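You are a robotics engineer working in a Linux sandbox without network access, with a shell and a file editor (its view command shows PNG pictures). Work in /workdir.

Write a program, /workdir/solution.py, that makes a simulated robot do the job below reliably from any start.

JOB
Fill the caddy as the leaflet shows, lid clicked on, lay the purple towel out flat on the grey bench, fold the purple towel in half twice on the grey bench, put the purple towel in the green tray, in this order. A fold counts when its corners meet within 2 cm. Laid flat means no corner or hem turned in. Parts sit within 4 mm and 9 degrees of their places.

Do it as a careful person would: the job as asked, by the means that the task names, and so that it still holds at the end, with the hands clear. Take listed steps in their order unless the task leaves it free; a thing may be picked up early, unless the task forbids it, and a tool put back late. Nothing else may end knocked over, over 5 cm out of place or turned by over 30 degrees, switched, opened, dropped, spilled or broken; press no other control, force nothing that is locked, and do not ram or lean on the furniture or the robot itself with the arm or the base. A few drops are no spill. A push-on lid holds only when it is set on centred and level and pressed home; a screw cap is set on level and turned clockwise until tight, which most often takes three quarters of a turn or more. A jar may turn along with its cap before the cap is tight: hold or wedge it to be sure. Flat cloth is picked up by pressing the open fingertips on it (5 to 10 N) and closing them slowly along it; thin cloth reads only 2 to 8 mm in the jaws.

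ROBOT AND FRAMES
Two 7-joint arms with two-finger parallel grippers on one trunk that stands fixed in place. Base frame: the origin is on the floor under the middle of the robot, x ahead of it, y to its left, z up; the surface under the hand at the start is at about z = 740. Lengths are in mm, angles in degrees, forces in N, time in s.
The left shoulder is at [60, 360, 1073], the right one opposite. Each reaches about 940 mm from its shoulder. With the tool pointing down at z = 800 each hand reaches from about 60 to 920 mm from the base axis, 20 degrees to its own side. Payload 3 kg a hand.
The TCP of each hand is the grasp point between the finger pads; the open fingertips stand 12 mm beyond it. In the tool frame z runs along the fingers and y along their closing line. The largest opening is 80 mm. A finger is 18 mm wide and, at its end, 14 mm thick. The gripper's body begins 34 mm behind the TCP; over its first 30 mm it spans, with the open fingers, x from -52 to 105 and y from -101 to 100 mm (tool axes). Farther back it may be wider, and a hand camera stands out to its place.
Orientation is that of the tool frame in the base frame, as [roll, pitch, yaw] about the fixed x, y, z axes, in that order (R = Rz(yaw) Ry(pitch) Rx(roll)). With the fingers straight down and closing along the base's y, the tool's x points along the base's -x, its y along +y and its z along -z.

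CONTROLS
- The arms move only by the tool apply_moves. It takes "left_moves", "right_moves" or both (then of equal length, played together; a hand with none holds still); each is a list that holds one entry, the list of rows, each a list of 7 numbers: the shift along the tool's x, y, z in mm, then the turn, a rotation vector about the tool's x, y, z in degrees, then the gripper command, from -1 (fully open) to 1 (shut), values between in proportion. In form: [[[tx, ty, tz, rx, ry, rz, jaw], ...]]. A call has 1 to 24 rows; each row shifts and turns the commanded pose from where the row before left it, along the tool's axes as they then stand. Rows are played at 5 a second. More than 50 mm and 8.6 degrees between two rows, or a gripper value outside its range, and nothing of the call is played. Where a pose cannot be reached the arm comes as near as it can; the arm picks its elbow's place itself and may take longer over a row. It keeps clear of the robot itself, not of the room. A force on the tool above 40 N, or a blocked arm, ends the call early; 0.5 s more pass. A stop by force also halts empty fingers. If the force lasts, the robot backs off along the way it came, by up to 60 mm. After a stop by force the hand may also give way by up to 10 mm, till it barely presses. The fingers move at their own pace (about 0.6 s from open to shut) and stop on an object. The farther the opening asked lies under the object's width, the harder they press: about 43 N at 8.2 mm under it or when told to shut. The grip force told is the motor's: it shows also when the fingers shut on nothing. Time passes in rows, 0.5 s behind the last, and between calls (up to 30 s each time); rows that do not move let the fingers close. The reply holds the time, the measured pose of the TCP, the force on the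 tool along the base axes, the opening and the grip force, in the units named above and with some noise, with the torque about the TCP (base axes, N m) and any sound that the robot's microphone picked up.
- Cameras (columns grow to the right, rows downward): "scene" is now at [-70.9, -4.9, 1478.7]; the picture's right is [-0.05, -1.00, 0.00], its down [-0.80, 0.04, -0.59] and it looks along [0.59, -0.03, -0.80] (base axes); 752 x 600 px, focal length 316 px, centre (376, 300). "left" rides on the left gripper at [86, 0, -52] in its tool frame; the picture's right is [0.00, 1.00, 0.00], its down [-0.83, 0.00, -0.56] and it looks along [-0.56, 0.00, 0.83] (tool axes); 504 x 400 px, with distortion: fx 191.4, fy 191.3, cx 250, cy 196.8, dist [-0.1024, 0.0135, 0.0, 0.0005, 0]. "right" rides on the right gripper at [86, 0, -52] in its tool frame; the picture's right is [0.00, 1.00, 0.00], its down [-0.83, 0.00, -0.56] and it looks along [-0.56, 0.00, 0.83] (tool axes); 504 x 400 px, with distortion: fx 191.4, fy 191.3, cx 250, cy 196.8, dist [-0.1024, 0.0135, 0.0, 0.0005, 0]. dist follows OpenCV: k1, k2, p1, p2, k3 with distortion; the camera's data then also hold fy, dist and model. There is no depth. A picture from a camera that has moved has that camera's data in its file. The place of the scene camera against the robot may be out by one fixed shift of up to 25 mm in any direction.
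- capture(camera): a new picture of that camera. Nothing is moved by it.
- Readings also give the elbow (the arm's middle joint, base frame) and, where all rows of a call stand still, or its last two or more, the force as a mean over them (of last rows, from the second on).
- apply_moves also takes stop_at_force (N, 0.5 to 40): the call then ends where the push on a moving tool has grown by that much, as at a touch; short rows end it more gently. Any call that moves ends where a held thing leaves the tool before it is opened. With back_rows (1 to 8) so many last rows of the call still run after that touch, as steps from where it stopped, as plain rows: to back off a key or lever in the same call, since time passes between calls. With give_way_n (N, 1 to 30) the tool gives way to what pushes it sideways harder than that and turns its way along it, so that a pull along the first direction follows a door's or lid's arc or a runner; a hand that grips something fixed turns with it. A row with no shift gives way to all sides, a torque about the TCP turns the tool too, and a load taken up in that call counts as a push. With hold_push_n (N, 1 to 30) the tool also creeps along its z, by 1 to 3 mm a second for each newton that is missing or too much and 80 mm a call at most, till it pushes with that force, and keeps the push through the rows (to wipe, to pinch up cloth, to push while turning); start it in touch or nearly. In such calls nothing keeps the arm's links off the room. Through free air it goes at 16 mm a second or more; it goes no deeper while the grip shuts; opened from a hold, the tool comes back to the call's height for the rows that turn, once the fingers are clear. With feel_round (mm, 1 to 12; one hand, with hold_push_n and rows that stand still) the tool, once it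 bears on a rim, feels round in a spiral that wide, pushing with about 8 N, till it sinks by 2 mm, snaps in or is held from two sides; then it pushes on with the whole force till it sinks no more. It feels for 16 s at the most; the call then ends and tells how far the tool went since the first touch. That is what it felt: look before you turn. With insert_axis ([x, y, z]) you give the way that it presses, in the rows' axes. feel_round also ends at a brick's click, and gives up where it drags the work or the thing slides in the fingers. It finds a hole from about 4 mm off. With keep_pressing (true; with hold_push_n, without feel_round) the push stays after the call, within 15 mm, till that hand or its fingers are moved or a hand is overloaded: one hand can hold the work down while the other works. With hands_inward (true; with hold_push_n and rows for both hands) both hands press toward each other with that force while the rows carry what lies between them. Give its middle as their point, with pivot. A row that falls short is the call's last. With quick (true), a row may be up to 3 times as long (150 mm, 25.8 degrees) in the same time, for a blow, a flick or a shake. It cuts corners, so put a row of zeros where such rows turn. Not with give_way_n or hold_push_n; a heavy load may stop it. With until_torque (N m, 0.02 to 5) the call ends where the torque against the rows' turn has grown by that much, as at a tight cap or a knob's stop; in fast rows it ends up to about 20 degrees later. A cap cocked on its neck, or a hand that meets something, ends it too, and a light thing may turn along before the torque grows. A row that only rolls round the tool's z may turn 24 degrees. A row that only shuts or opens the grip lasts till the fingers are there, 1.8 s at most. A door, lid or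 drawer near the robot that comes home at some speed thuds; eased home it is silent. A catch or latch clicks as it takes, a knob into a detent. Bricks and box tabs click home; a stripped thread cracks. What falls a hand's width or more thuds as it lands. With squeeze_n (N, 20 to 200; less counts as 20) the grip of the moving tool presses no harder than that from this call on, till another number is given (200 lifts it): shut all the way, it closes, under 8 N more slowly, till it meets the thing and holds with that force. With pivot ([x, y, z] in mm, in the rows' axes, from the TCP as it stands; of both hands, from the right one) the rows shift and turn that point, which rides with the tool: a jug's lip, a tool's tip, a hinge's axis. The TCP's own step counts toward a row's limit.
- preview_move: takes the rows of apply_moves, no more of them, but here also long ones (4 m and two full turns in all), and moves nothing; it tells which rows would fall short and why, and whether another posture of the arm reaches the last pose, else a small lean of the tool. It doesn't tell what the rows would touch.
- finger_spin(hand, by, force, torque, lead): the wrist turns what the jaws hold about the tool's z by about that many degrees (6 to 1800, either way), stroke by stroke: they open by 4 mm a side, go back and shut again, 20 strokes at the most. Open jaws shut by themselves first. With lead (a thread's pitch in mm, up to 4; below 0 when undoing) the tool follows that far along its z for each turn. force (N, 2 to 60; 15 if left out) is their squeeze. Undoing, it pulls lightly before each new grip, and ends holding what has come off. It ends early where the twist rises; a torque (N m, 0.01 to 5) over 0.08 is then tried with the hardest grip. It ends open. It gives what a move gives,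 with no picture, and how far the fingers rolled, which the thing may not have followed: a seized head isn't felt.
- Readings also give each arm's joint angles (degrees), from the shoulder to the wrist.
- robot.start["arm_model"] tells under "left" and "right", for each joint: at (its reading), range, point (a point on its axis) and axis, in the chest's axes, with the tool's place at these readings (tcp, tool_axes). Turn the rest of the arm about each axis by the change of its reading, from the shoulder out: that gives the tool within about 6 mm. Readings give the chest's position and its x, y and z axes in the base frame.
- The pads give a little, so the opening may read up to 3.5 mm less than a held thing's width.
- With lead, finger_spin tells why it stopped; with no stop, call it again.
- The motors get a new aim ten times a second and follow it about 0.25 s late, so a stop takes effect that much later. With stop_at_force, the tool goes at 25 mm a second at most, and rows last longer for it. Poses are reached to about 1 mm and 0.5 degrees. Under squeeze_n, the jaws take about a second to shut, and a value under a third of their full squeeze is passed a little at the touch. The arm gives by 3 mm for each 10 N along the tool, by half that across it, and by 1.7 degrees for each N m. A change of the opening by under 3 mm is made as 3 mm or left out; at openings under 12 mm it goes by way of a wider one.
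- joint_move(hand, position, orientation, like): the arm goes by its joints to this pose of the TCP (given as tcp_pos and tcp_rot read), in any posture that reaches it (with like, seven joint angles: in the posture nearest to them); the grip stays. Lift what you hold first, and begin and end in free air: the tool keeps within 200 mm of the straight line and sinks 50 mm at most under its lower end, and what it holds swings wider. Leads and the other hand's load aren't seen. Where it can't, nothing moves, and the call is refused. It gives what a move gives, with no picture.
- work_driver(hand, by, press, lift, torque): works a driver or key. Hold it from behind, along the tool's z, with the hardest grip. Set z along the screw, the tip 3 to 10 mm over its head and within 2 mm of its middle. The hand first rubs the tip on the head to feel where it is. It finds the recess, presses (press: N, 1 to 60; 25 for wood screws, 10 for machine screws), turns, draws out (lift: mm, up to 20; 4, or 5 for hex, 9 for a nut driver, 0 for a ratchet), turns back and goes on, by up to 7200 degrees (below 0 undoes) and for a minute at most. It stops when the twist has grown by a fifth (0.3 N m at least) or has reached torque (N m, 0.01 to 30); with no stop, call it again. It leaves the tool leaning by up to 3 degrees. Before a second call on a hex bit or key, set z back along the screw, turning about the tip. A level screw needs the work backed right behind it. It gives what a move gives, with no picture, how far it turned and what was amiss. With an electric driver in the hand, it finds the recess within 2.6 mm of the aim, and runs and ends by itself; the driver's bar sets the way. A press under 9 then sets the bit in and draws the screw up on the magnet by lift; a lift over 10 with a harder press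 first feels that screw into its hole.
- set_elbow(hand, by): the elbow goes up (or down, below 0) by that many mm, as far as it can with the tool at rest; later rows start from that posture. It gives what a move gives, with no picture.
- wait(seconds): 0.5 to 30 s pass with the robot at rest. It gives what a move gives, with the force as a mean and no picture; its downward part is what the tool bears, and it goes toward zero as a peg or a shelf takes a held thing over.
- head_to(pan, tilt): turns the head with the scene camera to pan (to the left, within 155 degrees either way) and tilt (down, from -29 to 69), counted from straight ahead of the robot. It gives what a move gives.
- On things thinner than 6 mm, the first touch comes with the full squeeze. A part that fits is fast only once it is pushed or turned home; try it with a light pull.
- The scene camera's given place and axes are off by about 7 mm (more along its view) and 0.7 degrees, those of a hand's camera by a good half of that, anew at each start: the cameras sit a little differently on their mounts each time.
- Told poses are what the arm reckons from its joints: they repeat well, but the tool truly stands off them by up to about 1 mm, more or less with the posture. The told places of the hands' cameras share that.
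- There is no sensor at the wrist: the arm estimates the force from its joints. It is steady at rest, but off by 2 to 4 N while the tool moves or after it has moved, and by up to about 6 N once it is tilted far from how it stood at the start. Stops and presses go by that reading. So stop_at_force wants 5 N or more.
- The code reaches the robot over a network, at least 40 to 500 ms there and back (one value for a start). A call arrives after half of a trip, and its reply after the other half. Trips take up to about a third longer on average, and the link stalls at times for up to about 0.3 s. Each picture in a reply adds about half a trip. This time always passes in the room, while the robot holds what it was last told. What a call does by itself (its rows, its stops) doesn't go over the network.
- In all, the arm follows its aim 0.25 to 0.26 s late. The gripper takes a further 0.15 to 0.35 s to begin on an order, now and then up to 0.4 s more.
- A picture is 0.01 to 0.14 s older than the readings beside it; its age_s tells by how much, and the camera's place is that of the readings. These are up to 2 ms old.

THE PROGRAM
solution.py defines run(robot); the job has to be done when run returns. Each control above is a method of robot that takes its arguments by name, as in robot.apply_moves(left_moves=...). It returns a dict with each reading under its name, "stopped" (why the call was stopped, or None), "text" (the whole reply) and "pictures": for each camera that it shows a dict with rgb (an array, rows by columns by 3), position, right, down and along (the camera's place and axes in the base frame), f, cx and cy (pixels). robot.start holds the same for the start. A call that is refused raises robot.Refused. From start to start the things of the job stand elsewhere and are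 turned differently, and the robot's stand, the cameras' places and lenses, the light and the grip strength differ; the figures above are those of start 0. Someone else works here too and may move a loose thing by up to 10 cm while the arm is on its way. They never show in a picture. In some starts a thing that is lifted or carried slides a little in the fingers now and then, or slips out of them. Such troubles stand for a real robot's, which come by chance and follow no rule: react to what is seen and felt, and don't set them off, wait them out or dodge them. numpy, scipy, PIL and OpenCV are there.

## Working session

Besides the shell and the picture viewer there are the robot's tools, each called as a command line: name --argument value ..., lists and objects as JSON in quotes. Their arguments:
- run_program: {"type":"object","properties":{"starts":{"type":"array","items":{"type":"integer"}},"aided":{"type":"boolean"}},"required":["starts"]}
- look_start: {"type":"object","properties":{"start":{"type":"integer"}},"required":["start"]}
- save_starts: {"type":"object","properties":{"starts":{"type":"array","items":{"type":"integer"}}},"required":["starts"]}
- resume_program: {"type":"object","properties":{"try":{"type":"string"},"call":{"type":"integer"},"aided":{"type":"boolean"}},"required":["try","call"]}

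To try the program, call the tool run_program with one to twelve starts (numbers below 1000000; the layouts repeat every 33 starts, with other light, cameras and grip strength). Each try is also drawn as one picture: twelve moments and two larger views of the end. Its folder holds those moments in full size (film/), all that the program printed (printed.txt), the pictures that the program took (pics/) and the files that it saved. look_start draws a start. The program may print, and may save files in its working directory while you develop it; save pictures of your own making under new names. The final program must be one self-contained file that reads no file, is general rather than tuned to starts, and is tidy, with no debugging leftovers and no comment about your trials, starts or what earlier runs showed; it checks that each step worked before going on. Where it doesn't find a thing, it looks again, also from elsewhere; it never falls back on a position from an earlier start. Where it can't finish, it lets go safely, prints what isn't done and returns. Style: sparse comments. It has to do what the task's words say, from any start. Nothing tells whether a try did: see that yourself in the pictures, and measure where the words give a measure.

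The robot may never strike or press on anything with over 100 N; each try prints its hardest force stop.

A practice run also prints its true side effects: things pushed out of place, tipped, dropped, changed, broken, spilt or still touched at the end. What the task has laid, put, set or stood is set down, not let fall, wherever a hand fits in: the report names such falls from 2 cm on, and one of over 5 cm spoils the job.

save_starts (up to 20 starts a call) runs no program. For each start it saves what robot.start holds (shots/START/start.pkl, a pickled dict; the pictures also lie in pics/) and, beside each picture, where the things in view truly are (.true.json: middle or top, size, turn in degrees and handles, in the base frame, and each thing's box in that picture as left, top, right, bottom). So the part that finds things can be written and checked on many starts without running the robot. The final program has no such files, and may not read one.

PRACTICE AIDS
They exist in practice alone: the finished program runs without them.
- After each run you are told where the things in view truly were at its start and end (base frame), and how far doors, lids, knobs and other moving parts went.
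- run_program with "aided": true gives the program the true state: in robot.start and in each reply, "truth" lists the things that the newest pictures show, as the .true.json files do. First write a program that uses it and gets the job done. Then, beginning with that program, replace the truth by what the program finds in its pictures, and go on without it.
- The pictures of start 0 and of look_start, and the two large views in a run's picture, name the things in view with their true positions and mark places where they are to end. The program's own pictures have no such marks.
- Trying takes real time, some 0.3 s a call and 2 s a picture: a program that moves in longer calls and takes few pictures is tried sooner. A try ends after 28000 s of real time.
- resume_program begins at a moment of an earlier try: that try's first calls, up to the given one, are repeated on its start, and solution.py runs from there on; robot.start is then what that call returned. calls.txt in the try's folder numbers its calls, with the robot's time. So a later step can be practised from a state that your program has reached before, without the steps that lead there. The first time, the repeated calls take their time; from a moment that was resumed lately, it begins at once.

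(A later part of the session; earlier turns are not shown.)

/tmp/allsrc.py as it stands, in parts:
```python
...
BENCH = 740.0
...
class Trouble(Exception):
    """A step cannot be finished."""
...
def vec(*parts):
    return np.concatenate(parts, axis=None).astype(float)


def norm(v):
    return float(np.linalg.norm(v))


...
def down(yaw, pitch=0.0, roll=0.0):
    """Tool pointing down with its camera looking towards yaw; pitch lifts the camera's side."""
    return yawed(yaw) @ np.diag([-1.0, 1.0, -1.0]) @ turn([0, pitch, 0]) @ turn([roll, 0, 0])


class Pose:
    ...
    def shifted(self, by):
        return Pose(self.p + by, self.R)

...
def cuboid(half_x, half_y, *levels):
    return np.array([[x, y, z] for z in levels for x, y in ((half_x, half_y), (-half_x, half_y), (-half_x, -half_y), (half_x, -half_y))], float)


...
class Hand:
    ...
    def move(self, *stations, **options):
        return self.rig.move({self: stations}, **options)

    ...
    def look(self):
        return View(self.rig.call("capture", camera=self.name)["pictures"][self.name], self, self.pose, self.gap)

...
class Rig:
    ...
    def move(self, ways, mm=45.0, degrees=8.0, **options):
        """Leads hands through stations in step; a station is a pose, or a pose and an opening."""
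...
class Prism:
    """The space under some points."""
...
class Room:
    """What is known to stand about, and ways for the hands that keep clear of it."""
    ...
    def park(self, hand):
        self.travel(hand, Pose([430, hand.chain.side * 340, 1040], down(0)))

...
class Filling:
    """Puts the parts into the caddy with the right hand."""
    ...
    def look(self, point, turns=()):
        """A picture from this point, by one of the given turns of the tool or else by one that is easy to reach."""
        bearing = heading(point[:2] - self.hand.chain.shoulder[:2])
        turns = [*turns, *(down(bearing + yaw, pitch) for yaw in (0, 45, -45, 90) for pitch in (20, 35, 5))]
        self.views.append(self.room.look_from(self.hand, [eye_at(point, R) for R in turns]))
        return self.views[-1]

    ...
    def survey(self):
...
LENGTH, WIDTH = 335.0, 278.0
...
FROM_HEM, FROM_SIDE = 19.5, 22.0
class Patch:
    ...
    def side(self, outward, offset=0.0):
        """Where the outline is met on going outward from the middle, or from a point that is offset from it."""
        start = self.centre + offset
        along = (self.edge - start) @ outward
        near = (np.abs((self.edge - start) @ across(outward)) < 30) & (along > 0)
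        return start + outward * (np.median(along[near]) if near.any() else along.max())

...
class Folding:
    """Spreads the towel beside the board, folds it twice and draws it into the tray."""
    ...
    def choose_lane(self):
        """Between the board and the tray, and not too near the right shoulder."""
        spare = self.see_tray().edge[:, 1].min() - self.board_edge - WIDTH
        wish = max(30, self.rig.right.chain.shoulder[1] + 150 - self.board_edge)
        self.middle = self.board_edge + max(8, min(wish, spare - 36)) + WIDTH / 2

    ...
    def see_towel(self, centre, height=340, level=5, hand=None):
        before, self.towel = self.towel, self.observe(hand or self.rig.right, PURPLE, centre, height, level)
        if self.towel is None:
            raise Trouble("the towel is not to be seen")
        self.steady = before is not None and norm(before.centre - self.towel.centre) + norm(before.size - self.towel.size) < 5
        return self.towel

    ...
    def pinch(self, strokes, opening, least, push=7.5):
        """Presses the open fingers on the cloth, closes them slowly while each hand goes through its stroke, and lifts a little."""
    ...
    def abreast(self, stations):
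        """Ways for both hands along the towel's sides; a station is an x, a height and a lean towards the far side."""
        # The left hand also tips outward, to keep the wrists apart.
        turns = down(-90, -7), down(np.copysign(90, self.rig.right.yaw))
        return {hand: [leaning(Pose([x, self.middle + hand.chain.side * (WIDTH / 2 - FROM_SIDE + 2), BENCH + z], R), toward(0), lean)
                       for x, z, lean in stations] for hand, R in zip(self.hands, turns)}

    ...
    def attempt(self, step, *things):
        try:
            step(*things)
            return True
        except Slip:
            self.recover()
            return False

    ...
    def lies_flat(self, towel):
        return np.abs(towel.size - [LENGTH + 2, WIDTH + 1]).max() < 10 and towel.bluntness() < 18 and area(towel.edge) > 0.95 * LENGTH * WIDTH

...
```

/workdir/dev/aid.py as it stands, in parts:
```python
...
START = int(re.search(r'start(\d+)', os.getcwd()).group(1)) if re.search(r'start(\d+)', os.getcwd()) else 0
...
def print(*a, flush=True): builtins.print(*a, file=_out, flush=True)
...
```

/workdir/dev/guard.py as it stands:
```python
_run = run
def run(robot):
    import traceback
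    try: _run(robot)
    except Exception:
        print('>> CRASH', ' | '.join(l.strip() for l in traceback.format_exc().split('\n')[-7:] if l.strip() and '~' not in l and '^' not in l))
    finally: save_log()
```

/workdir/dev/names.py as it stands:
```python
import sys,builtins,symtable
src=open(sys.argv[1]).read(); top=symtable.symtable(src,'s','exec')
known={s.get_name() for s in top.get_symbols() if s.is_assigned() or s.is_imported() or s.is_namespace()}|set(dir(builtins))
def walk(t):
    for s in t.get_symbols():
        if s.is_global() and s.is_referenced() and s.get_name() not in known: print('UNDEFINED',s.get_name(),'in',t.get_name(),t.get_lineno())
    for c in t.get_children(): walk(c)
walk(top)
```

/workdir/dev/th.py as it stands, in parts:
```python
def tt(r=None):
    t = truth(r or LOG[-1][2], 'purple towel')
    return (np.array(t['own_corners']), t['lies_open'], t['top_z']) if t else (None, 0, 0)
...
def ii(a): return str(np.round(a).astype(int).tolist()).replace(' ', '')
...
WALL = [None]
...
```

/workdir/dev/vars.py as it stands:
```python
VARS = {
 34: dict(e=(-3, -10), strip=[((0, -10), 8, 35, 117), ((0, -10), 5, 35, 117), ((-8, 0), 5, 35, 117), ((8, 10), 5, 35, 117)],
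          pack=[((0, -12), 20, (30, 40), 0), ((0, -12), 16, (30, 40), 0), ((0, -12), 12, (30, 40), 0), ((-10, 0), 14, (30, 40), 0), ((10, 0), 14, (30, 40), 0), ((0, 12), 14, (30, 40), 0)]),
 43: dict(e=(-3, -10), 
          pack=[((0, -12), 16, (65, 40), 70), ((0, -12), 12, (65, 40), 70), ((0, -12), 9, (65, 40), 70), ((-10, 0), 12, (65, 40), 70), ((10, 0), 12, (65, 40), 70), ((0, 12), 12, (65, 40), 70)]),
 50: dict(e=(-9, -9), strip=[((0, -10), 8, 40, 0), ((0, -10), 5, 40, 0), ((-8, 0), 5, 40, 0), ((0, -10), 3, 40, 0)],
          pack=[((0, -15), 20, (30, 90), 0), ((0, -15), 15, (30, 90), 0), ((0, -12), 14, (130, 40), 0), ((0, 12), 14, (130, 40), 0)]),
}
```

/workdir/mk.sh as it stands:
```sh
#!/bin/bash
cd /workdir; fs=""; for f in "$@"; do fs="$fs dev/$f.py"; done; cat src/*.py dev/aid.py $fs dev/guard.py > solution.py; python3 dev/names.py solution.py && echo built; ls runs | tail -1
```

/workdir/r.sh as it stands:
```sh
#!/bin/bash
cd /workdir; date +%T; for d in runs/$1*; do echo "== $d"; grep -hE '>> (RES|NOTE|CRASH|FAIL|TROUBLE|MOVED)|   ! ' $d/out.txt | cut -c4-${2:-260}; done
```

```bash
cd /workdir; ./r.sh 051
```

```text
05:03:25
== runs/051_start34
RES fold1 (-3, -10) R[10,-16] L[-13,-13]
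RES   35 117 by[0,-10] z[np.float64(8.8), np.float64(7.9)] f[np.float64(2.7), np.float64(2.0)] mv[0,-10] held[[1,-9],[0,-11],[1,-10],[0,-10]] after[[1,-9],[0,-10],[-1,-10],[-1,-10]] R[9,-17] L[-13,-13]
RES   35 117 by[0,-10] z[np.float64(6.8), np.float64(6.5)] f[np.float64(6.8), np.float64(10.1)] mv[1,-9] held[[1,-9],[1,-9],[2,-8],[1,-8]] after[[0,-10],[1,-9],[0,-10],[-1,-9]] R[10,-16] L[-12,-14]
RES   35 117 by[-8,0] z[np.float64(6.6), np.float64(6.7)] f[np.float64(6.9), np.float64(10.8)] mv[-7,0] held[[-5,1],[-6,0],[-4,1],[-5,-1]] after[[-6,1],[-7,1],[-7,0],[-7,0]] R[9,-16] L[-12,-14]
RES   35 117 by[8,10] z[np.float64(7.0), np.float64(6.9)] f[np.float64(5.3), np.float64(9.1)] mv[8,10] held[[7,10],[8,8],[10,10],[8,9]] after[[6,9],[7,9],[8,10],[8,10]] R[10,-16] L[-12,-14]
RES fold2 B[10,-16] C[10,-23] D[24,-9] =26
RES   (30, 40) 0 by[0,-12] z[np.float64(20.2)] f[np.float64(1.3)] mv[0,-12] held[[3,-12],[3,-13],[5,-12],[2,-12]] after[[3,-12],[4,-12],[5,-12],[3,-12]] B[11,-16] C[12,-23] D[24,-9] =26
RES   (30, 40) 0 by[0,-12] z[np.float64(17.3)] f[np.float64(2.8)] mv[0,-12] held[[1,-12],[1,-12],[2,-11],[0,-12]] after[[2,-13],[1,-12],[2,-12],[2,-13]] B[10,-15] C[12,-22] D[24,-9] =26
RES   (30, 40) 0 by[0,-12] z[np.float64(13.7)] f[np.float64(8.9)] mv[0,-11] held[[0,-11],[3,-10],[3,-8],[-1,-8]] after[[1,-11],[4,-12],[3,-12],[1,-12]] B[13,-16] C[14,-23] D[24,-10] =27
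RES   (30, 40) 0 by[-10,0] z[np.float64(15.4)] f[np.float64(4.8)] mv[-9,0] held[[-7,0],[-8,1],[-8,3],[-10,2]] after[[-8,0],[-10,0],[-9,1],[-9,0]] B[11,-16] C[13,-22] D[23,-10] =26
RES   (30, 40) 0 by[10,0] z[np.float64(15.3)] f[np.float64(5.9)] mv[9,0] held[[9,0],[9,1],[9,2],[8,2]] after[[9,0],[9,0],[8,0],[8,-1]] B[11,-16] C[12,-22] D[22,-11] =25
RES   (30, 40) 0 by[0,12] z[np.float64(14.9)] f[np.float64(5.0)] mv[0,11] held[[0,12],[0,12],[0,13],[-1,15]] after[[-1,12],[-1,12],[-2,12],[-2,12]] B[11,-16] C[11,-22] D[21,-11] =25
== runs/051_start43
RES fold1 (-3, -10) R[6,-14] L[-11,-10]
RES fold2 B[6,-15] C[-4,-16] D[3,-1] =17
RES   (65, 40) 70 by[0,-12] z[np.float64(16.6)] f[np.float64(5.5)] mv[0,-11] held[[0,-11],[0,-11],[1,-10],[1,-10]] after[[0,-12],[0,-11],[0,-12],[0,-11]] B[6,-14] C[-4,-16] D[3,0] =17
RES   (65, 40) 70 by[0,-12] z[np.float64(14.2)] f[np.float64(9.8)] mv[0,-10] held[[0,-8],[1,-5],[1,-7],[0,-8]] after[[1,-10],[1,-5],[1,-10],[0,-11]] B[6,-9] C[-4,-16] D[2,-1] =16
RES   (65, 40) 70 by[0,-12] z[np.float64(13.1)] f[np.float64(15.3)] mv[1,-10] held[[1,-8],[0,-1],[1,6],[0,3]] after[[1,-7],[0,0],[2,-2],[0,-1]] B[5,-2] C[-3,-11] D[1,5] =16
RES   (65, 40) 70 by[-10,0] z[np.float64(14.7)] f[np.float64(8.7)] mv[-8,0] held[[-6,3],[0,0],[-6,0],[-7,-1]] after[[-6,2],[0,0],[-7,-2],[-8,-2]] B[11,-4] C[-4,-15] D[-1,1] =19
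RES   (65, 40) 70 by[10,0] z[np.float64(14.3)] f[np.float64(11.2)] mv[9,0] held[[6,2],[0,0],[10,2],[11,2]] after[[6,1],[0,0],[9,1],[9,1]] B[5,-5] C[-1,-15] D[2,1] =16
RES   (65, 40) 70 by[0,12] z[np.float64(14.9)] f[np.float64(9.9)] mv[0,11] held[[0,11],[0,9],[-1,12],[0,11]] after[[0,11],[0,8],[-1,11],[0,11]] B[5,-8] C[-2,-15] D[2,1] =16
== runs/051_start50
RES fold1 (-9, -9) R[9,-7] L[11,-8]
RES   40 0 by[0,-10] z[np.float64(9.0)] f[np.float64(3.4)] mv[0,-10] held[[2,-9],[3,-9],[-2,-11],[-1,-10]] after[[2,-9],[3,-9],[-2,-11],[-2,-10]] R[10,-7] L[11,-9]
RES   40 0 by[0,-10] z[np.float64(7.8)] f[np.float64(7.4)] mv[0,-8] held[[1,-7],[1,-7],[-1,-7],[-1,-8]] after[[1,-9],[1,-8],[-2,-8],[-2,-9]] R[10,-6] L[11,-8]
RES   40 0 by[-8,0] z[np.float64(7.6)] f[np.float64(9.2)] mv[-6,0] held[[-5,1],[-5,0],[-4,1],[-3,2]] after[[-6,0],[-6,-1],[-5,1],[-5,1]] R[10,-7] L[11,-8]
RES   40 0 by[0,-10] z[np.float64(7.2)] f[np.float64(11.5)] mv[0,-8] held[[1,-6],[1,-6],[-2,-8],[-2,-8]] after[[2,-9],[2,-9],[-3,-10],[-3,-10]] R[10,-7] L[11,-8]
RES fold2 B[9,-7] C[8,-13] D[-4,2] =19
RES   (30, 90) 0 by[0,-15] z[np.float64(19.7)] f[np.float64(-0.6)] mv[1,-15] held[[2,-7],[2,-2],[4,-10],[4,-11]] after[[2,-7],[2,-2],[4,-10],[4,-10]] B[9,-2] C[10,-16] D[-2,-1] =19
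RES   (30, 90) 0 by[0,-15] z[np.float64(16.0)] f[np.float64(5.0)] mv[0,-14] held[[1,1],[0,0],[5,-11],[3,-10]] after[[1,1],[0,0],[5,-8],[4,-7]] B[8,-3] C[14,-25] D[1,-9] =29
RES   (130, 40) 0 by[0,-12] z[np.float64(15.3)] f[np.float64(4.7)] mv[0,-10] held[[0,0],[0,0],[-2,0],[-2,1]] after[[0,-1],[0,0],[-3,3],[-3,3]] B[8,-2] C[11,-21] D[-2,-5] =24
RES   (130, 40) 0 by[0,12] z[np.float64(15.6)] f[np.float64(5.4)] mv[0,11] held[[1,-2],[1,0],[-2,6],[-3,6]] after[[1,-2],[1,0],[-2,6],[-3,6]] B[8,0] C[8,-13] D[-6,3] =21
```

```bash
cd /workdir; cat > dev/xc.py <<'E'
def now(T):
    c = tt(T.rig.state)[0]
    if c is None: T.rig.right.look(); c = tt()[0]
    return c[[1, 2, 3, 0], :2]
def strip_s(c): return 'R%s L%s' % (ii(c[1] - c[0]), ii(c[2] - c[3]))
def pack_s(c): return 'B%s C%s D%s =%.0f' % (*[ii(p - c[0]) for p in c[1:]], max(norm(p - q) for p in c for q in c))
def begin(robot):
    rig = Rig(robot); room = Room(rig); F = Filling(rig, room)
    room.park(rig.left); room.things["unseen"] = [Prism(cuboid(300, 800, 870) + [550, 0, 0])]
    F.survey(); WALL[0] = room
    T = Folding(rig, room); T.choose_lane(); return T
def flat(T):
    lane = vec(T.near + LENGTH / 2, T.middle); towel = T.see_towel(lane)
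    for k in range(5):
        if T.lies_flat(towel): return towel
        T.attempt(T.spread, towel); towel = T.see_towel(lane)
    raise Trouble('no flat')
E
cat > dev/x4.py <<'E'
def run(robot):
    T = begin(robot); rig = T.rig; towel = flat(T); e = VARS[START]
    ahead, strokes = towel.axes[:, 0], {}
    for hand, shift in zip(T.hands, e):
        outward = hand.chain.side * towel.axes[:, 1]
        hems = [towel.side(sense * ahead, 95 * outward) for sense in (1, -1)]
        point = towel.side(outward) - FROM_SIDE * outward + ((np.mean(hems, axis=0) - towel.centre) @ ahead + shift) * ahead
        strokes[hand] = [Pose(vec(point, BENCH + 19), down(towel.yaw - 90))] * 2
    T.pinch(strokes, 45, 3.0); x0 = T.near + 25
    def go(st, mm=15):
        st = [(*s, *(0,) * (7 - len(s))) for s in st]
        w = T.abreast([(x0 + s[0], s[1], s[2]) for s in st])
        rig.move({h: [p.shifted([s[4] * h.chain.side, s[3] - s[6] * h.chain.side, s[5] * h.chain.side]) for p, s in zip(w[h], st)] for h in w}, mm=mm)
    go([(LENGTH / 2 - 25, 190, 0)], 20)
    def base(l=15, l2=22, y=(0, 0, 0, 0, 0), dx=(0,) * 5, dz=(0,) * 5, sl=(0,) * 5): return [(*s, *r) for s, *r in zip([(0, 190, l), (15, 168, l), (60, 140, l), (160, 62, l2), (180, 26, l2)], y, dx, dz, sl)]
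    VS = dict(base=base(), l0=base(0, 0), lneg=base(-20, -20), l45=[(0, 190, 40), (15, 168, 40), (60, 140, 40), (190, 65, 40)],
        steep=[(0, 190, 15), (5, 160, 15), (25, 125, 15), (75, 75, 15), (145, 26, 22)], long=[(0, 190, 15), (40, 165, 15), (120, 130, 15), (220, 60, 22), (240, 26, 22)],
        ym=base(y=(30, 30, 0, 0, 0)), yp=base(y=(0, 0, 30, 30, 30)), ylate=base(y=(30, 30, 30, 0, 0)), tw=base(dx=(20, 20, 20, 0, 0)), dz=base(dz=(15, 15, 15, 0, 0)), dzm=base(dz=(-15, -15, -15, 0, 0)),
        slack=base(sl=(10, 10, 10, 5, 0)), fast=base(), base2=base())
    for n, st in VS.items():
        go([(LENGTH / 2 - 25, 190, 0), st[0]], 25); c0 = tt(rig.state)[0]
        go(st[1:3], 45 if n == 'fast' else 15); c1 = now(T)
        go(st[3:], 15); c2 = now(T)
        print('>> RES', n, 'hang', c0 is not None and ii(c0[[1, 2, 3, 0]] - [x0, T.middle, 740]), 'mid', strip_s(c1), 'end', strip_s(c2), 'Ax %d' % (c2[0, 0] - x0), [h.gap for h in T.hands])
    s = [(180, 26, 22)]
    for n, st in dict(back=[(165, 26, 22), (190, 26, 22)], cyc=[(190, 30, -20), (205, 30, -20), (205, 30, 22), (220, 26, 22)], up=[(215, 70, 22), (200, 100, 22), (260, 26, 22)]).items():
        go(st, 10); print('>> RES', n, strip_s(now(T)))
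E
echo 'VARS = {34: (0, 0), 43: (-9.5, -9.5)}' > dev/vars.py; ./mk.sh vars th xc x4
```

```text
built
051_start50
```

run_program --starts '[34,43]' --aided true

```text
start 34: the program ran to its end; ended at 267 s after 116 calls; force stops 0; side effects: ct towel is still touched; picture: runs/052_start34/film.png
truly, at the start (base frame, mm): hand cream jar middle [460.0, -186.0, 765.0], turned -140.0 degrees; nail oil bottle middle [390.0, -272.0, 781.0], turned 7.0 degrees; sanding block middle [296.0, -214.0, 760.0], turned -22.0 degrees; nail file middle [316.0, -275.0, 805.0], turned -90.0 degrees; cuticle stick middle [317.0, -312.0, 805.0], turned -90.0 degrees; dotting pen middle [318.0, -352.0, 806.0], turned -90.0 degrees; dusting brush middle [474.0, -287.0, 787.0], turned 163.0 degrees; cream jar lid middle [388.0, -213.0, 754.0], turned -90.0 degrees; purple towel middle [444.0, 48.0, 754.0], its own corners [[460.0, 60.0, 743.0], [557.0, -28.0, 746.0], [390.0, -109.0, 743.0], [325.0, 146.0, 743.0]], 48% lying open; grey bench top [648.0, 52.0, 740.0], turned -90.0 degrees; green tray top [421.0, 373.0, 744.0], turned -103.0 degrees; wooden caddy middle [558.0, -253.0, 762.0], turned -90.0 degrees; caddy work board middle [453.0, -253.0, 755.0], turned -90.0 degrees; caddy leaflet middle [795.0, 15.0, 873.0], turned -105.0 degrees; green tray middle [421.0, 373.0, 749.0], turned -103.0 degrees; pink t-shirt middle [762.0, 486.0, 775.0], its own corners (two of the hem, then the upper outer ends) [[786.0, 426.0, 741.0], [739.0, 476.0, 741.0], [772.0, 593.0, 741.0], [800.0, 510.0, 741.0]], the middle of its top edge [783.0, 502.0, 817.0], 17% lying open
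truly, at the end (base frame, mm): hand cream jar middle [460.0, -186.0, 765.0], turned -140.0 degrees; nail oil bottle middle [390.0, -272.0, 781.0], turned 7.0 degrees; sanding block middle [296.0, -214.0, 760.0], turned -22.0 degrees; nail file middle [316.0, -275.0, 805.0], turned -90.0 degrees; cuticle stick middle [317.0, -312.0, 805.0], turned -90.0 degrees; dotting pen middle [318.0, -352.0, 806.0], turned -90.0 degrees; dusting brush middle [474.0, -287.0, 787.0], turned 163.0 degrees; cream jar lid middle [388.0, -213.0, 754.0], turned -90.0 degrees; purple towel middle [407.0, 41.0, 830.0], its own corners [[400.0, 179.0, 757.0], [410.0, -91.0, 745.0], [404.0, -94.0, 748.0], [384.0, 180.0, 758.0]], 8% lying open; grey bench top [648.0, 52.0, 740.0], turned -90.0 degrees; caddy work board middle [453.0, -253.0, 755.0], turned -90.0 degrees; wooden caddy middle [558.0, -253.0, 762.0], turned -90.0 degrees; green tray middle [421.0, 373.0, 749.0], turned -103.0 degrees; caddy leaflet middle [795.0, 15.0, 873.0], turned -105.0 degrees

start 43: the program ran to its end; ended at 222 s after 96 calls; force stops 0; side effects: ct towel is still touched; picture: runs/052_start43/film.png
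truly, at the start (base frame, mm): hand cream jar middle [453.0, -173.0, 765.0], turned -90.0 degrees; nail oil bottle middle [477.0, -251.0, 781.0], turned 44.0 degrees; sanding block middle [292.0, -179.0, 760.0], turned 28.0 degrees; nail file middle [316.0, -275.0, 805.0], turned -90.0 degrees; cuticle stick middle [317.0, -312.0, 805.0], turned -90.0 degrees; dotting pen middle [318.0, -352.0, 806.0], turned -90.0 degrees; dusting brush middle [403.0, -303.0, 787.0], turned -35.0 degrees; cream jar lid middle [388.0, -213.0, 754.0], turned -90.0 degrees; purple towel middle [444.0, 48.0, 754.0], its own corners [[460.0, 60.0, 743.0], [557.0, -28.0, 746.0], [390.0, -109.0, 743.0], [325.0, 146.0, 743.0]], 48% lying open; grey bench top [648.0, 52.0, 740.0], turned -90.0 degrees; green tray top [469.0, 380.0, 744.0], turned -99.0 degrees; wooden caddy middle [558.0, -253.0, 762.0], turned -90.0 degrees; caddy work board middle [453.0, -253.0, 755.0], turned -90.0 degrees; caddy leaflet middle [796.0, -27.0, 873.0], turned -106.0 degrees
truly, at the end (base frame, mm): hand cream jar middle [453.0, -173.0, 765.0], turned -90.0 degrees; nail oil bottle middle [477.0, -251.0, 781.0], turned 44.0 degrees; sanding block middle [292.0, -179.0, 760.0], turned 28.0 degrees; nail file middle [316.0, -275.0, 805.0], turned -90.0 degrees; cuticle stick middle [317.0, -312.0, 805.0], turned -90.0 degrees; dotting pen middle [318.0, -352.0, 806.0], turned -90.0 degrees; dusting brush middle [403.0, -303.0, 787.0], turned -35.0 degrees; cream jar lid middle [388.0, -213.0, 754.0], turned -90.0 degrees; purple towel middle [646.0, 18.0, 1173.0], its own corners [[663.0, 124.0, 1053.0], [649.0, -130.0, 1138.0], [626.0, -136.0, 1144.0], [654.0, 128.0, 1063.0]], 9% lying open; grey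 bench top [648.0, 52.0, 740.0], turned -90.0 degrees; green tray top [469.0, 380.0, 744.0], turned -99.0 degrees
```

```bash
cd /workdir; ./r.sh 052
```

```text
05:23:53
== runs/052_start34
FAIL spread Slip() [40.3, 39.7]
! stopped in row 13 (right hand): the held thing left the tool
RES base hang [[-13,-136,26],[-21,-140,29],[-32,135,28],[-10,135,29]] mid R[-10,-3] L[-17,-2] end R[-7,-2] L[-16,-4] Ax 33 [4.2, 4.4]
RES l0 hang [[-8,-137,27],[-16,-140,27],[-18,137,26],[-2,134,27]] mid R[-9,-3] L[-17,-1] end R[-7,-1] L[-16,-2] Ax 39 [4.0, 4.4]
! left hand out of reach, approached as far as the arm can: row 1 (row 1: the arm would meet the other arm; short by 5.0 mm and 0.0 degrees)
! left hand out of reach, approached as far as the arm can: row 1 (row 1: the arm would meet the other arm; short by 8.0 mm and 0.0 degrees)
RES lneg hang [[-15,-137,30],[-23,-138,27],[-26,138,27],[-11,135,28]] mid R[-6,-1] L[-16,3] end R[-7,-1] L[-16,2] Ax 31 [4.0, 4.2]
RES l45 hang [[-192,-131,173],[-201,-135,178],[-210,139,186],[-194,140,186]] mid R[-6,-4] L[-15,-1] end R[-11,-4] L[-14,-1] Ax 23 [4.0, 4.4]
RES steep hang [[-180,-131,172],[-186,-132,171],[-206,140,184],[-189,138,182]] mid R[-9,-2] L[-15,0] end R[-7,-1] L[-15,0] Ax -16 [4.0, 4.2]
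RES long hang [[-174,-131,171],[-180,-132,170],[-204,141,184],[-188,139,183]] mid R[-7,-1] L[-16,1] end R[-7,-1] L[-15,0] Ax 79 [4.0, 4.2]
RES ym hang [[-178,-102,172],[-185,-103,171],[-208,168,182],[-190,166,181]] mid R[-7,-1] L[-17,1] end R[-7,-1] L[-15,1] Ax 18 [4.0, 4.2]
RES yp hang [[-178,-131,172],[-185,-132,171],[-206,140,182],[-189,138,181]] mid R[-7,-1] L[-16,1] end R[-7,-2] L[-16,0] Ax 20 [4.0, 4.2]
RES ylate hang [[-162,-101,171],[-169,-102,171],[-191,169,180],[-174,169,181]] mid R[-7,-2] L[-16,1] end R[-7,-1] L[-15,1] Ax 19 [4.0, 4.2]
RES tw hang [[-202,-126,173],[-209,-127,173],[-176,140,181],[-158,137,181]] mid R[-7,-1] L[-16,3] end R[-8,-1] L[-15,1] Ax 16 [4.0, 4.2]
RES dz hang [[-184,-113,161],[-190,-114,160],[-215,150,202],[-197,149,200]] mid R[-6,-3] L[-17,1] end R[-10,-3] L[-17,0] Ax 16 [4.0, 4.2]
RES dzm hang [[-170,-150,191],[-178,-151,191],[-201,121,164],[-184,121,164]] mid R[-7,-2] L[-15,0] end R[-7,-2] L[-16,-1] Ax 16 [4.0, 4.2]
RES slack hang [[-168,-132,172],[-173,-133,172],[-201,141,183],[-188,141,183]] mid R[-7,-1] L[-12,0] end R[-7,-1] L[-15,-1] Ax 19 [4.0, 4.2]
RES fast hang [[-172,-131,172],[-179,-133,172],[-200,138,181],[-184,137,180]] mid R[-7,-2] L[-14,1] end R[-6,-2] L[-16,0] Ax 17 [4.0, 4.2]
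RES base2 hang [[-173,-132,174],[-180,-133,173],[-207,139,182],[-190,138,180]] mid R[-6,-2] L[-15,0] end R[-8,-3] L[-16,0] Ax 16 [4.0, 4.0]
RES back R[-7,-3] L[-16,0]
RES cyc R[-7,-3] L[-17,0]
RES up R[-7,-3] L[-16,0]
== runs/052_start43
RES base hang [[-4,-134,23],[-19,-141,42],[-25,133,41],[-17,139,22]] mid R[2,-3] L[9,-6] end R[7,-3] L[11,-6] Ax 32 [4.5, 4.2]
RES l0 hang [[1,-136,24],[-8,-142,41],[-15,133,38],[-7,138,19]] mid R[1,-4] L[10,-5] end R[6,-3] L[12,-5] Ax 38 [4.5, 4.2]
! left hand out of reach, approached as far as the arm can: row 1 (row 1: the arm would meet the other arm; short by 11.0 mm and 0.0 degrees)
! right hand out of reach, approached as far as the arm can: row 1 (row 1: the arm would meet the other arm; short by 7.0 mm and 0.0 degrees)
! left hand out of reach, approached as far as the arm can: row 1 (row 1: the arm would meet the other arm; short by 8.0 mm and 0.0 degrees)
! right hand out of reach, approached as far as the arm can: row 1 (row 1: the arm would meet the other arm; short by 8.0 mm and 0.0 degrees)
! stopped in row 2 (left hand): the arm was blocked (arm near the other arm)
RES lneg hang [[21,-137,28],[13,-141,42],[-1,133,38],[9,137,17]] mid R[-10,-5] L[-8,-4] end R[-6,-4] L[-7,-3] Ax 12 [4.5, 3.9]
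! right hand out of reach, approached as far as the arm can: row 1 (row 1: the arm would meet the other arm; short by 23.0 mm and 3.0 degrees)
RES l45 hang [[18,-137,23],[10,-141,36],[33,135,37],[44,137,17]] mid R[-15,-4] L[-9,-2] end R[-12,-3] L[-10,-1] Ax 227 [4.5, 3.9]
! right hand out of reach, approached as far as the arm can: row 7 (row 7: joint 1 at its end (1 is at the shoulder); short by 9.0 mm and 1.0 degrees)
RES steep hang [[110,-141,145],[84,-146,149],[92,130,142],[100,129,125]] mid R[-23,-3] L[-11,2] end R[-16,-3] L[-11,2] Ax 303 [4.5, 3.6]
RES long hang [[99,-144,145],[75,-147,150],[91,129,141],[99,128,124]] mid R[-25,-1] L[-9,1] end R[-18,-3] L[-10,2] Ax 332 [4.5, 3.4]
RES ym hang [[94,-114,145],[71,-116,150],[91,160,141],[99,159,124]] mid R[-26,-3] L[-8,2] end R[-21,-3] L[-11,2] Ax 314 [4.5, 3.4]
RES yp hang [[100,-144,145],[82,-146,151],[92,130,140],[101,129,124]] mid R[-24,-2] L[-8,1] end R[-20,-2] L[-10,1] Ax 313 [4.5, 3.4]
RES ylate hang [[101,-113,144],[80,-117,150],[94,159,141],[103,159,124]] mid R[-22,-3] L[-9,0] end R[-21,-3] L[-9,1] Ax 305 [4.5, 3.4]
! right hand out of reach, approached as far as the arm can: row 14 (row 14: joint 1 at its end (1 is at the shoulder); short by 17.0 mm and 2.0 degrees)
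RES tw hang [[102,-132,141],[83,-135,149],[99,139,163],[106,141,146]] mid R[-14,-2] L[-10,-1] end R[-29,-5] L[-10,2] Ax 321 [4.5, 3.4]
RES dz hang [[118,-143,157],[103,-151,165],[77,124,146],[85,127,129]] mid R[-14,-7] L[-9,-1] end R[-27,-4] L[-9,2] Ax 317 [4.5, 3.4]
! right hand out of reach, approached as far as the arm can: row 13 (row 13: joint 1, 2 at its end (1 is at the shoulder); short by 18.0 mm and 2.0 degrees)
RES dzm hang [[98,-160,188],[73,-164,192],[105,105,133],[114,103,122]] mid R[-24,-4] L[-9,3] end R[-30,-9] L[-10,2] Ax 322 [4.5, 3.4]
RES slack hang [[115,-156,183],[77,-162,192],[90,108,139],[96,109,125]] mid R[-40,-6] L[-5,-1] end R[-31,-8] L[-11,2] Ax 325 [4.5, 3.4]
RES fast hang [[114,-154,181],[82,-162,190],[90,110,139],[97,110,126]] mid R[-37,-5] L[-9,1] end R[-30,-9] L[-10,3] Ax 326 [4.5, 3.4]
RES base2 hang [[114,-154,182],[84,-162,191],[89,110,139],[96,110,127]] mid R[-26,-7] L[-9,0] end R[-30,-8] L[-10,2] Ax 323 [4.5, 3.4]
RES back R[-33,-5] L[-8,2]
RES cyc R[-21,-8] L[-9,3]
RES up R[-25,-6] L[-9,3]
```

View /workdir/runs/052_start34/film.png

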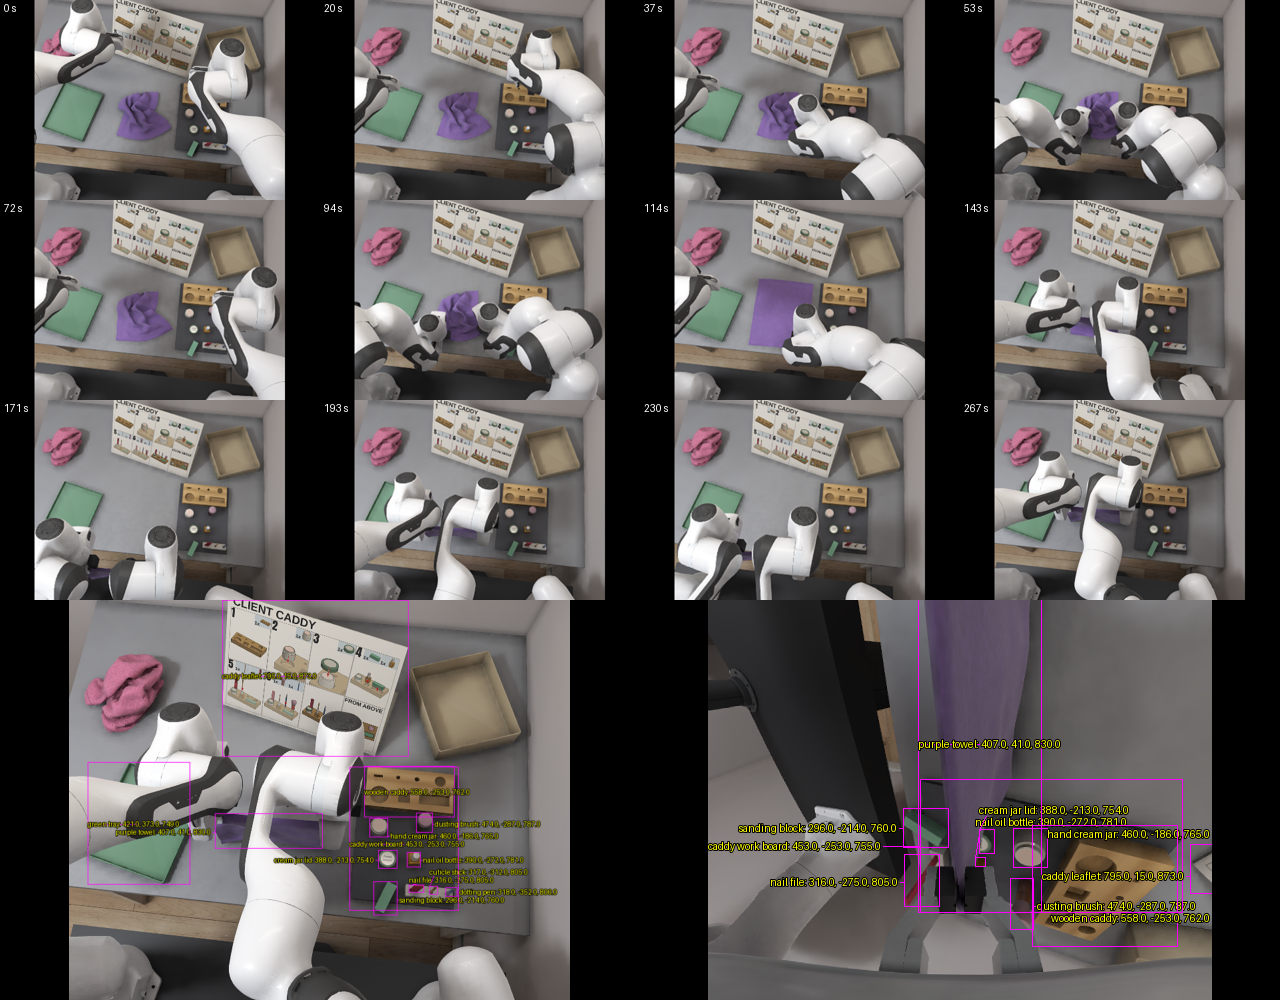

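```bash
cd /workdir; grep -A1 -E '^#(6[0-9]|7[0-9]|8[0-5]) ' runs/052_start34/out.txt | grep -v '^--' | sed -e 's/ f\[[^]]*\]//g' -e 's/ q\[[^]]*\]//g' | cut -c1-200 | head -50
```

```text
#60 pinch apply  t=124.6  | r p[444.3, -74.4, 838.9] gap 45.4 gf 0 e-236 real 244
     live [[609,179,747],[611,-97,743],[275,-94,743],[275,176,743]] 747.0
#61 pinch apply  t=125.8  | l p[430.9, 340.0, 1038.5] gap 44.8 gf 0 e343 real 246
     live [[609,179,747],[611,-97,743],[275,-94,743],[275,176,743]] 747.0
#62 pinch apply  t=129.2  | l p[447.7, 156.8, 836.8] gap 44.8 gf 0 e310 real 250
     live [[609,179,747],[611,-97,743],[275,-94,743],[275,176,743]] 747.0
#65 pinch apply  t=131.0  | l p[447.7, 157.1, 757.2] gap 44.8 gf 0 e286 | r p[445.1, -74.8, 758.1] gap 45.4 gf 0 e-182 real 255
     live [[609,179,747],[611,-97,743],[275,-94,743],[275,176,743]] 747.0
#66 pinch apply {'hold_push_n': 7.5} t=135.9  | l p[447.6, 156.7, 755.8] gap 4.0 gf 36 e286 | r p[444.9, -74.1, 755.8] gap 4.4 gf 23 e-180 real 272
     live [[590,180,747],[590,-98,743],[295,-97,743],[296,181,743]] 760.0
#67 pinch apply  t=137.1  | l p[447.0, 157.5, 787.6] gap 4.0 gf 36 e299 | r p[443.5, -74.5, 787.4] gap 4.4 gf 23 e-197 real 277
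     live [[588,179,747],[586,-98,743],[300,-94,743],[305,183,743]] 790.0
#68  apply  t=139.3  | l p[463.0, 158.4, 929.4] gap 4.0 gf 36 e326 | r p[462.0, -80.5, 929.7] gap 4.4 gf 23 e-281 real 286
#69  apply  t=141.4  | l p[320.9, 158.0, 928.7] gap 4.0 gf 36 e340 | r p[320.2, -79.9, 930.7] gap 4.2 gf 24 e-231 real 298
#70  apply  t=143.2  | l p[380.1, 157.7, 879.2] gap 4.0 gf 36 e322 | r p[379.4, -80.4, 880.7] gap 4.2 gf 23 e-175 real 307
#71  apply  t=146.2  | l p[500.0, 158.0, 765.3] gap 4.2 gf 36 e311 | r p[500.7, -80.6, 766.6] gap 4.4 gf 24 e-98 real 322
>> RES base hang [[-13,-136,26],[-21,-140,29],[-32,135,28],[-10,135,29]] mid R[-10,-3] L[-17,-2] end R[-7,-2] L[-16,-4] Ax 33 [4.2, 4.4]
#72  apply  t=149.3  | l p[320.6, 158.2, 929.0] gap 4.0 gf 35 e358 | r p[319.9, -80.9, 930.8] gap 4.2 gf 23 e-200 real 336
#73  apply  t=151.1  | l p[379.1, 158.4, 879.7] gap 4.0 gf 36 e324 | r p[378.6, -80.3, 880.4] gap 4.2 gf 23 e-139 real 344
#74  apply  t=154.1  | l p[500.4, 158.5, 767.9] gap 4.0 gf 36 e298 | r p[499.8, -80.6, 767.6] gap 4.4 gf 24 e-66 real 358
>> RES l0 hang [[-8,-137,27],[-16,-140,27],[-18,137,26],[-2,134,27]] mid R[-9,-3] L[-17,-1] end R[-7,-1] L[-16,-2] Ax 39 [4.0, 4.4]
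#75  apply  t=157.5  | l p[320.0, 159.4, 928.1] gap 4.0 gf 36 e269 | r p[319.2, -80.5, 929.6] gap 4.2 gf 23 e-198 real 374
#76  apply  t=158.3  | l p[324.3, 159.0, 922.4] gap 4.0 gf 36 e262 | r p[326.6, -80.9, 919.1] gap 4.2 gf 23 e-188 real 378
   ! left hand out of reach, approached as far as the arm can: row 1 (row 1: the arm would meet the other arm; short by 5.0 mm and 0.0 degrees)
#77  apply  t=159.8  | l p[329.0, 159.2, 918.6] gap 4.0 gf 36 e255 | r p[337.7, -80.3, 910.6] gap 4.2 gf 23 e-202 real 385
   ! left hand out of reach, approached as far as the arm can: row 1 (row 1: the arm would meet the other arm; short by 8.0 mm and 0.0 degrees)
#78  apply  t=163.0  | l p[149.1, 158.0, 1083.5] gap 4.0 gf 36 e317 | r p[158.3, -81.0, 1074.4] gap 4.4 gf 23 e-140 real 402
#79  apply  t=164.8  | l p[208.6, 158.0, 1033.1] gap 4.0 gf 36 e294 | r p[217.3, -81.2, 1024.1] gap 4.4 gf 24 e-106 real 409
#80  apply  t=167.6  | l p[338.1, 158.2, 958.8] gap 4.0 gf 35 e314 | r p[348.0, -80.3, 949.7] gap 4.4 gf 23 e-57 real 421
>> RES l45 hang [[-192,-131,173],[-201,-135,178],[-210,139,186],[-194,140,186]] mid R[-6,-4] L[-15,-1] end R[-11,-4] L[-14,-1] Ax 23 [4.0, 4.4]
#81  apply  t=170.9  | l p[149.0, 158.5, 1084.2] gap 4.0 gf 36 e365 | r p[157.9, -81.2, 1075.5] gap 4.2 gf 23 e-193 real 437
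#82  apply  t=172.7  | l p[173.5, 158.5, 1019.5] gap 4.0 gf 36 e351 | r p[182.6, -80.9, 1010.7] gap 4.2 gf 22 e-181 real 448
#83  apply  t=175.8  | l p[293.5, 158.6, 919.8] gap 4.0 gf 36 e294 | r p[302.3, -80.7, 911.3] gap 4.2 gf 23 e-84 real 464
>> RES steep hang [[-180,-131,172],[-186,-132,171],[-206,140,184],[-189,138,182]] mid R[-9,-2] L[-15,0] end R[-7,-1] L[-15,0] Ax -16 [4.0, 4.2]
#84  apply  t=178.9  | l p[149.6, 158.7, 1084.3] gap 4.0 gf 36 e384 | r p[158.1, -81.2, 1075.8] gap 4.2 gf 23 e-197 real 478
#85  apply  t=181.5  | l p[269.3, 159.3, 1023.5] gap 4.0 gf 37 e311 | r p[278.8, -80.6, 1016.2] gap 4.2 gf 23 e-118 real 490
#86  apply  t=184.5  | l p[389.1, 159.1, 919.1] gap 4.0 gf 36 e316 | r p[398.2, -80.4, 912.1] gap 4.2 gf 23 e-56 real 506
```

```bash
cd /workdir; sed -n 76,78p runs/052_start34/calls.txt | cut -c1-300; grep -rh 'out of reach' runs/*/printed.txt runs/*/out.txt 2>/dev/null | sed -e 's/[0-9.]\+/N/g' | cut -c1-330 | sort | uniq -c | sort -rn | head -12; grep -c 'out of reach' runs/0[345]*/out.txt | grep -v ':0'
```

```text
76 158.3 s apply_moves
77 159.8 s apply_moves
78 163.0 s apply_moves
     18    ! left hand out of reach, approached as far as the arm can: row N (row N: the arm would meet the other arm; short by N mm and N degrees)
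     15    ! left hand out of reach, approached as far as the arm can: row N (row N: the arm would meet the robot's body; short by N mm and N degrees)
      6    ! right hand out of reach, approached as far as the arm can: row N (row N: the arm would meet the other arm; short by N mm and N degrees)
      5    ! right hand out of reach, approached as far as the arm can: row N (row N: joint N at its end (N is at the shoulder); short by N mm and N degrees)
      2 >> met None ['[N,-N,N,N,N,N]', '[N,N,N,N,N,N]'] ['left hand out of reach, approached as far as the arm can: row N (row N: the arm would meet the other arm; short by N mm and N degrees)', "left joints allow a turn about the tool's z of: [N, -N]", "right joints allow a turn about the tool's z of: [N, -N]"]
      1 right hand out of reach, approached as far as the arm can: row N (row N: the arm would meet the robot's body; short by N mm and N degrees)
      1 N N N dist N [-N N -N -N  N  N] [  N -N   N   N   N   N] [ N -N N] ['left hand out of reach, approached as far as the arm can: row N (row N: the arm would meet the other arm; short by N mm and N degrees)']
      1 N N N dist N [-N  N  -N  -N  -N -N] [ N -N   N   N   N -N] [ N  -N  N] ['left hand out of reach, approached as far as the arm can: row N (row N: the arm would meet the other arm; short by N mm and N degrees)']
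      1 N N N dist N [-N   N   N  -N   N  -N] [N -N  N -N -N  N] [ N  -N N] ['left hand out of reach, approached as far as the arm can: row N (row N: the arm would meet the other arm; short by N mm and N degrees)']
      1 N -N N dist N [ N  N -N  N -N -N] [ -N -N  -N  -N   N  -N] [ N  -N  N] ['left hand out of reach, approached as far as the arm can: row N (row N: the arm would meet the other arm; short by N mm and N degrees)']
      1 N -N -N dist N [-N N -N  N -N -N] [ -N -N   N  -N  -N   N] [ N -N N ] ['left hand out of reach, approached as far as the arm can: row N (row N: the arm would meet the other arm; short by N mm and N degrees)']
      1 >> met None ['[N,-N,N,N,N,N]', '[N,-N,N,N,N,N]'] ['left hand out of reach, approached as far as the arm can: row N (row N: the arm would meet the other arm; short by N mm and N degrees)', "left joints allow a turn about the tool's z of: [N, -N]", "right joints allow a turn about the tool's z of: [N, -N]"]
runs/036_start32/out.txt:3
runs/040_start1/out.txt:1
runs/040_start10/out.txt:1
runs/040_start5/out.txt:1
runs/044_start22/out.txt:8
runs/044_start31/out.txt:18
runs/050_start24/out.txt:1
runs/052_start34/out.txt:2
runs/052_start43/out.txt:8
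```

```bash
cd /workdir; for d in 044_start22 044_start31 050_start24 040_start1; do echo == $d; grep -B1 -A1 -m3 'out of reach' runs/$d/out.txt | grep -v '^--' | sed -e 's/ f\[[^]]*\]//g' | cut -c1-230; done; cat runs/052_start34/printed.txt | head -5; grep -l 'the commanded' -r runs/00* runs/01* 2>/dev/null | head -3; grep -h -m1 -o '.\{60\}the commanded.*' -r runs/0[01]*/printed.txt runs/0[01]*/out.txt 2>/dev/null | cut -c1-400 | head -4
```

```text
== 044_start22
#63 block pick_up apply  t=98.2  | l p[289.8, -294.0, 869.3] gap 80.0 gf 0 q[56, 40, 20, 95, -34, 48, 92] e128 real 173
   ! left hand out of reach, approached as far as the arm can: row 17 (row 17: the arm would meet the other arm; short by 45.0 mm and 1.0 degrees)
     live [[460,-40,743],[557,-128,746],[390,-209,743],[326,46,743]] 782.0
#64 block pick_up apply  t=100.3  | l p[279.8, -336.4, 843.7] gap 80.0 gf 0 q[34, 67, 61, 80, -74, 71, 105] e126 real 177
   ! left hand out of reach, approached as far as the arm can: row 2 (row 2: the arm would meet the other arm; short by 10.0 mm and 0.0 degrees)
     live [[460,-40,743],[557,-128,746],[390,-209,743],[326,46,743]] 782.0
#65 block pick_up apply  t=101.2  | l p[280.3, -335.8, 843.4] gap 80.0 gf 0 q[34, 67, 61, 80, -74, 71, 106] e127 real 178
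   ! left hand out of reach, approached as far as the arm can: row 1 (row 1: the arm would meet the other arm; short by 30.0 mm and 1.0 degrees)
     live [[460,-40,743],[557,-128,746],[390,-209,743],[326,46,743]] 782.0
== 044_start31
#65 block pick_up apply  t=112.5  | l p[265.2, -331.8, 896.9] gap 34.8 gf 0 q[39, 54, 48, 81, -42, 65, -2] e129 real 196
   ! left hand out of reach, approached as far as the arm can: row 17 (row 17: the arm would meet the other arm; short by 11.0 mm and 2.0 degrees)
     live [[460,60,743],[557,-28,746],[390,-109,743],[325,146,743]] 782.0
#74 block pick_up apply  t=127.5  | l p[258.9, -381.3, 788.8] gap 34.8 gf 0 q[41, 85, 70, 60, -77, 75, -4] e91 real 216
   ! left hand out of reach, approached as far as the arm can: row 1 (row 1: the arm would meet the robot's body; short by 13.0 mm and 1.0 degrees)
     live [[460,60,743],[557,-28,746],[390,-109,743],[325,146,743]] 782.0
#78 block install apply  t=134.1  | l p[260.8, -378.7, 846.0] gap 34.8 gf 0 q[39, 81, 74, 63, -76, 80, -3] e100 real 225
   ! left hand out of reach, approached as far as the arm can: row 1 (row 1: the arm would meet the other arm; short by 25.0 mm and 0.0 degrees)
     live [[460,60,743],[557,-28,746],[390,-109,743],[325,146,743]] 782.0
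== 050_start24
#78 block close_look apply  t=106.5  | r p[327.3, -478.1, 862.7] gap 80.0 gf 0 q[7, -15, -20, 174, -90, 43, -31] e-388 real 179
   ! right hand out of reach, approached as far as the arm can: row 2 (row 2: joint 4 at its end (1 is at the shoulder); short by 11.0 mm and 0.0 degrees)
     live [[460,60,743],[557,-28,746],[390,-109,743],[325,146,743]] 782.0
== 040_start1
>> #27 strip right [8,-3] left [18,0] w 276/279 A [98,-136] z [3,8,9,3] open 0.5 top 25.0 gaps [29.9, 29.9]
>> met None ['[0,-28,1,0,0,0]', '[0,-1,1,0,0,0]'] ['left hand out of reach, approached as far as the arm can: row 4 (row 4: the arm would meet the other arm; short by 29.0 mm and 0.0 degrees)', "left joints allow a turn about the 
>> #36 pinched2 [[96,118,3],[91,-97,3],[98,-98,9],[111,106,9]] A [91,-97] z [3,9,9,3] open 0.41 top 51.0 gaps [8.3, 9.4]
runs/008_start13/printed.txt
runs/008_start13/log.pkl
runs/010_start13/printed.txt
 hand): the arm was blocked (forearm on something outside); the commanded pose is now the measured one
opped in row 17 (right hand): the held thing left the tool; the commanded pose is now the measured one
topped in row 13 (left hand): the held thing left the tool; the commanded pose is now the measured one | l p[354.8, 132.5, 757.0] f[1.0, -0.6, 3.2] gap 8.8 gf 1 | r p[409.6, -82.9, 756.3] f[-0.1, 0.1, 3.8] gap 10.5 gf 0 real 29
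opped in row 14 (right hand): the held thing left the tool; the commanded pose is now the measured one | l p[443.7, 147.9, 756.7] f[-1.9, -1.6, 3.0] gap 7.8 gf 2 | r p[446.5, -74.0, 756.9] f[-0.5, 1.5, 2.9] gap 7.2 gf 1 real 98
```

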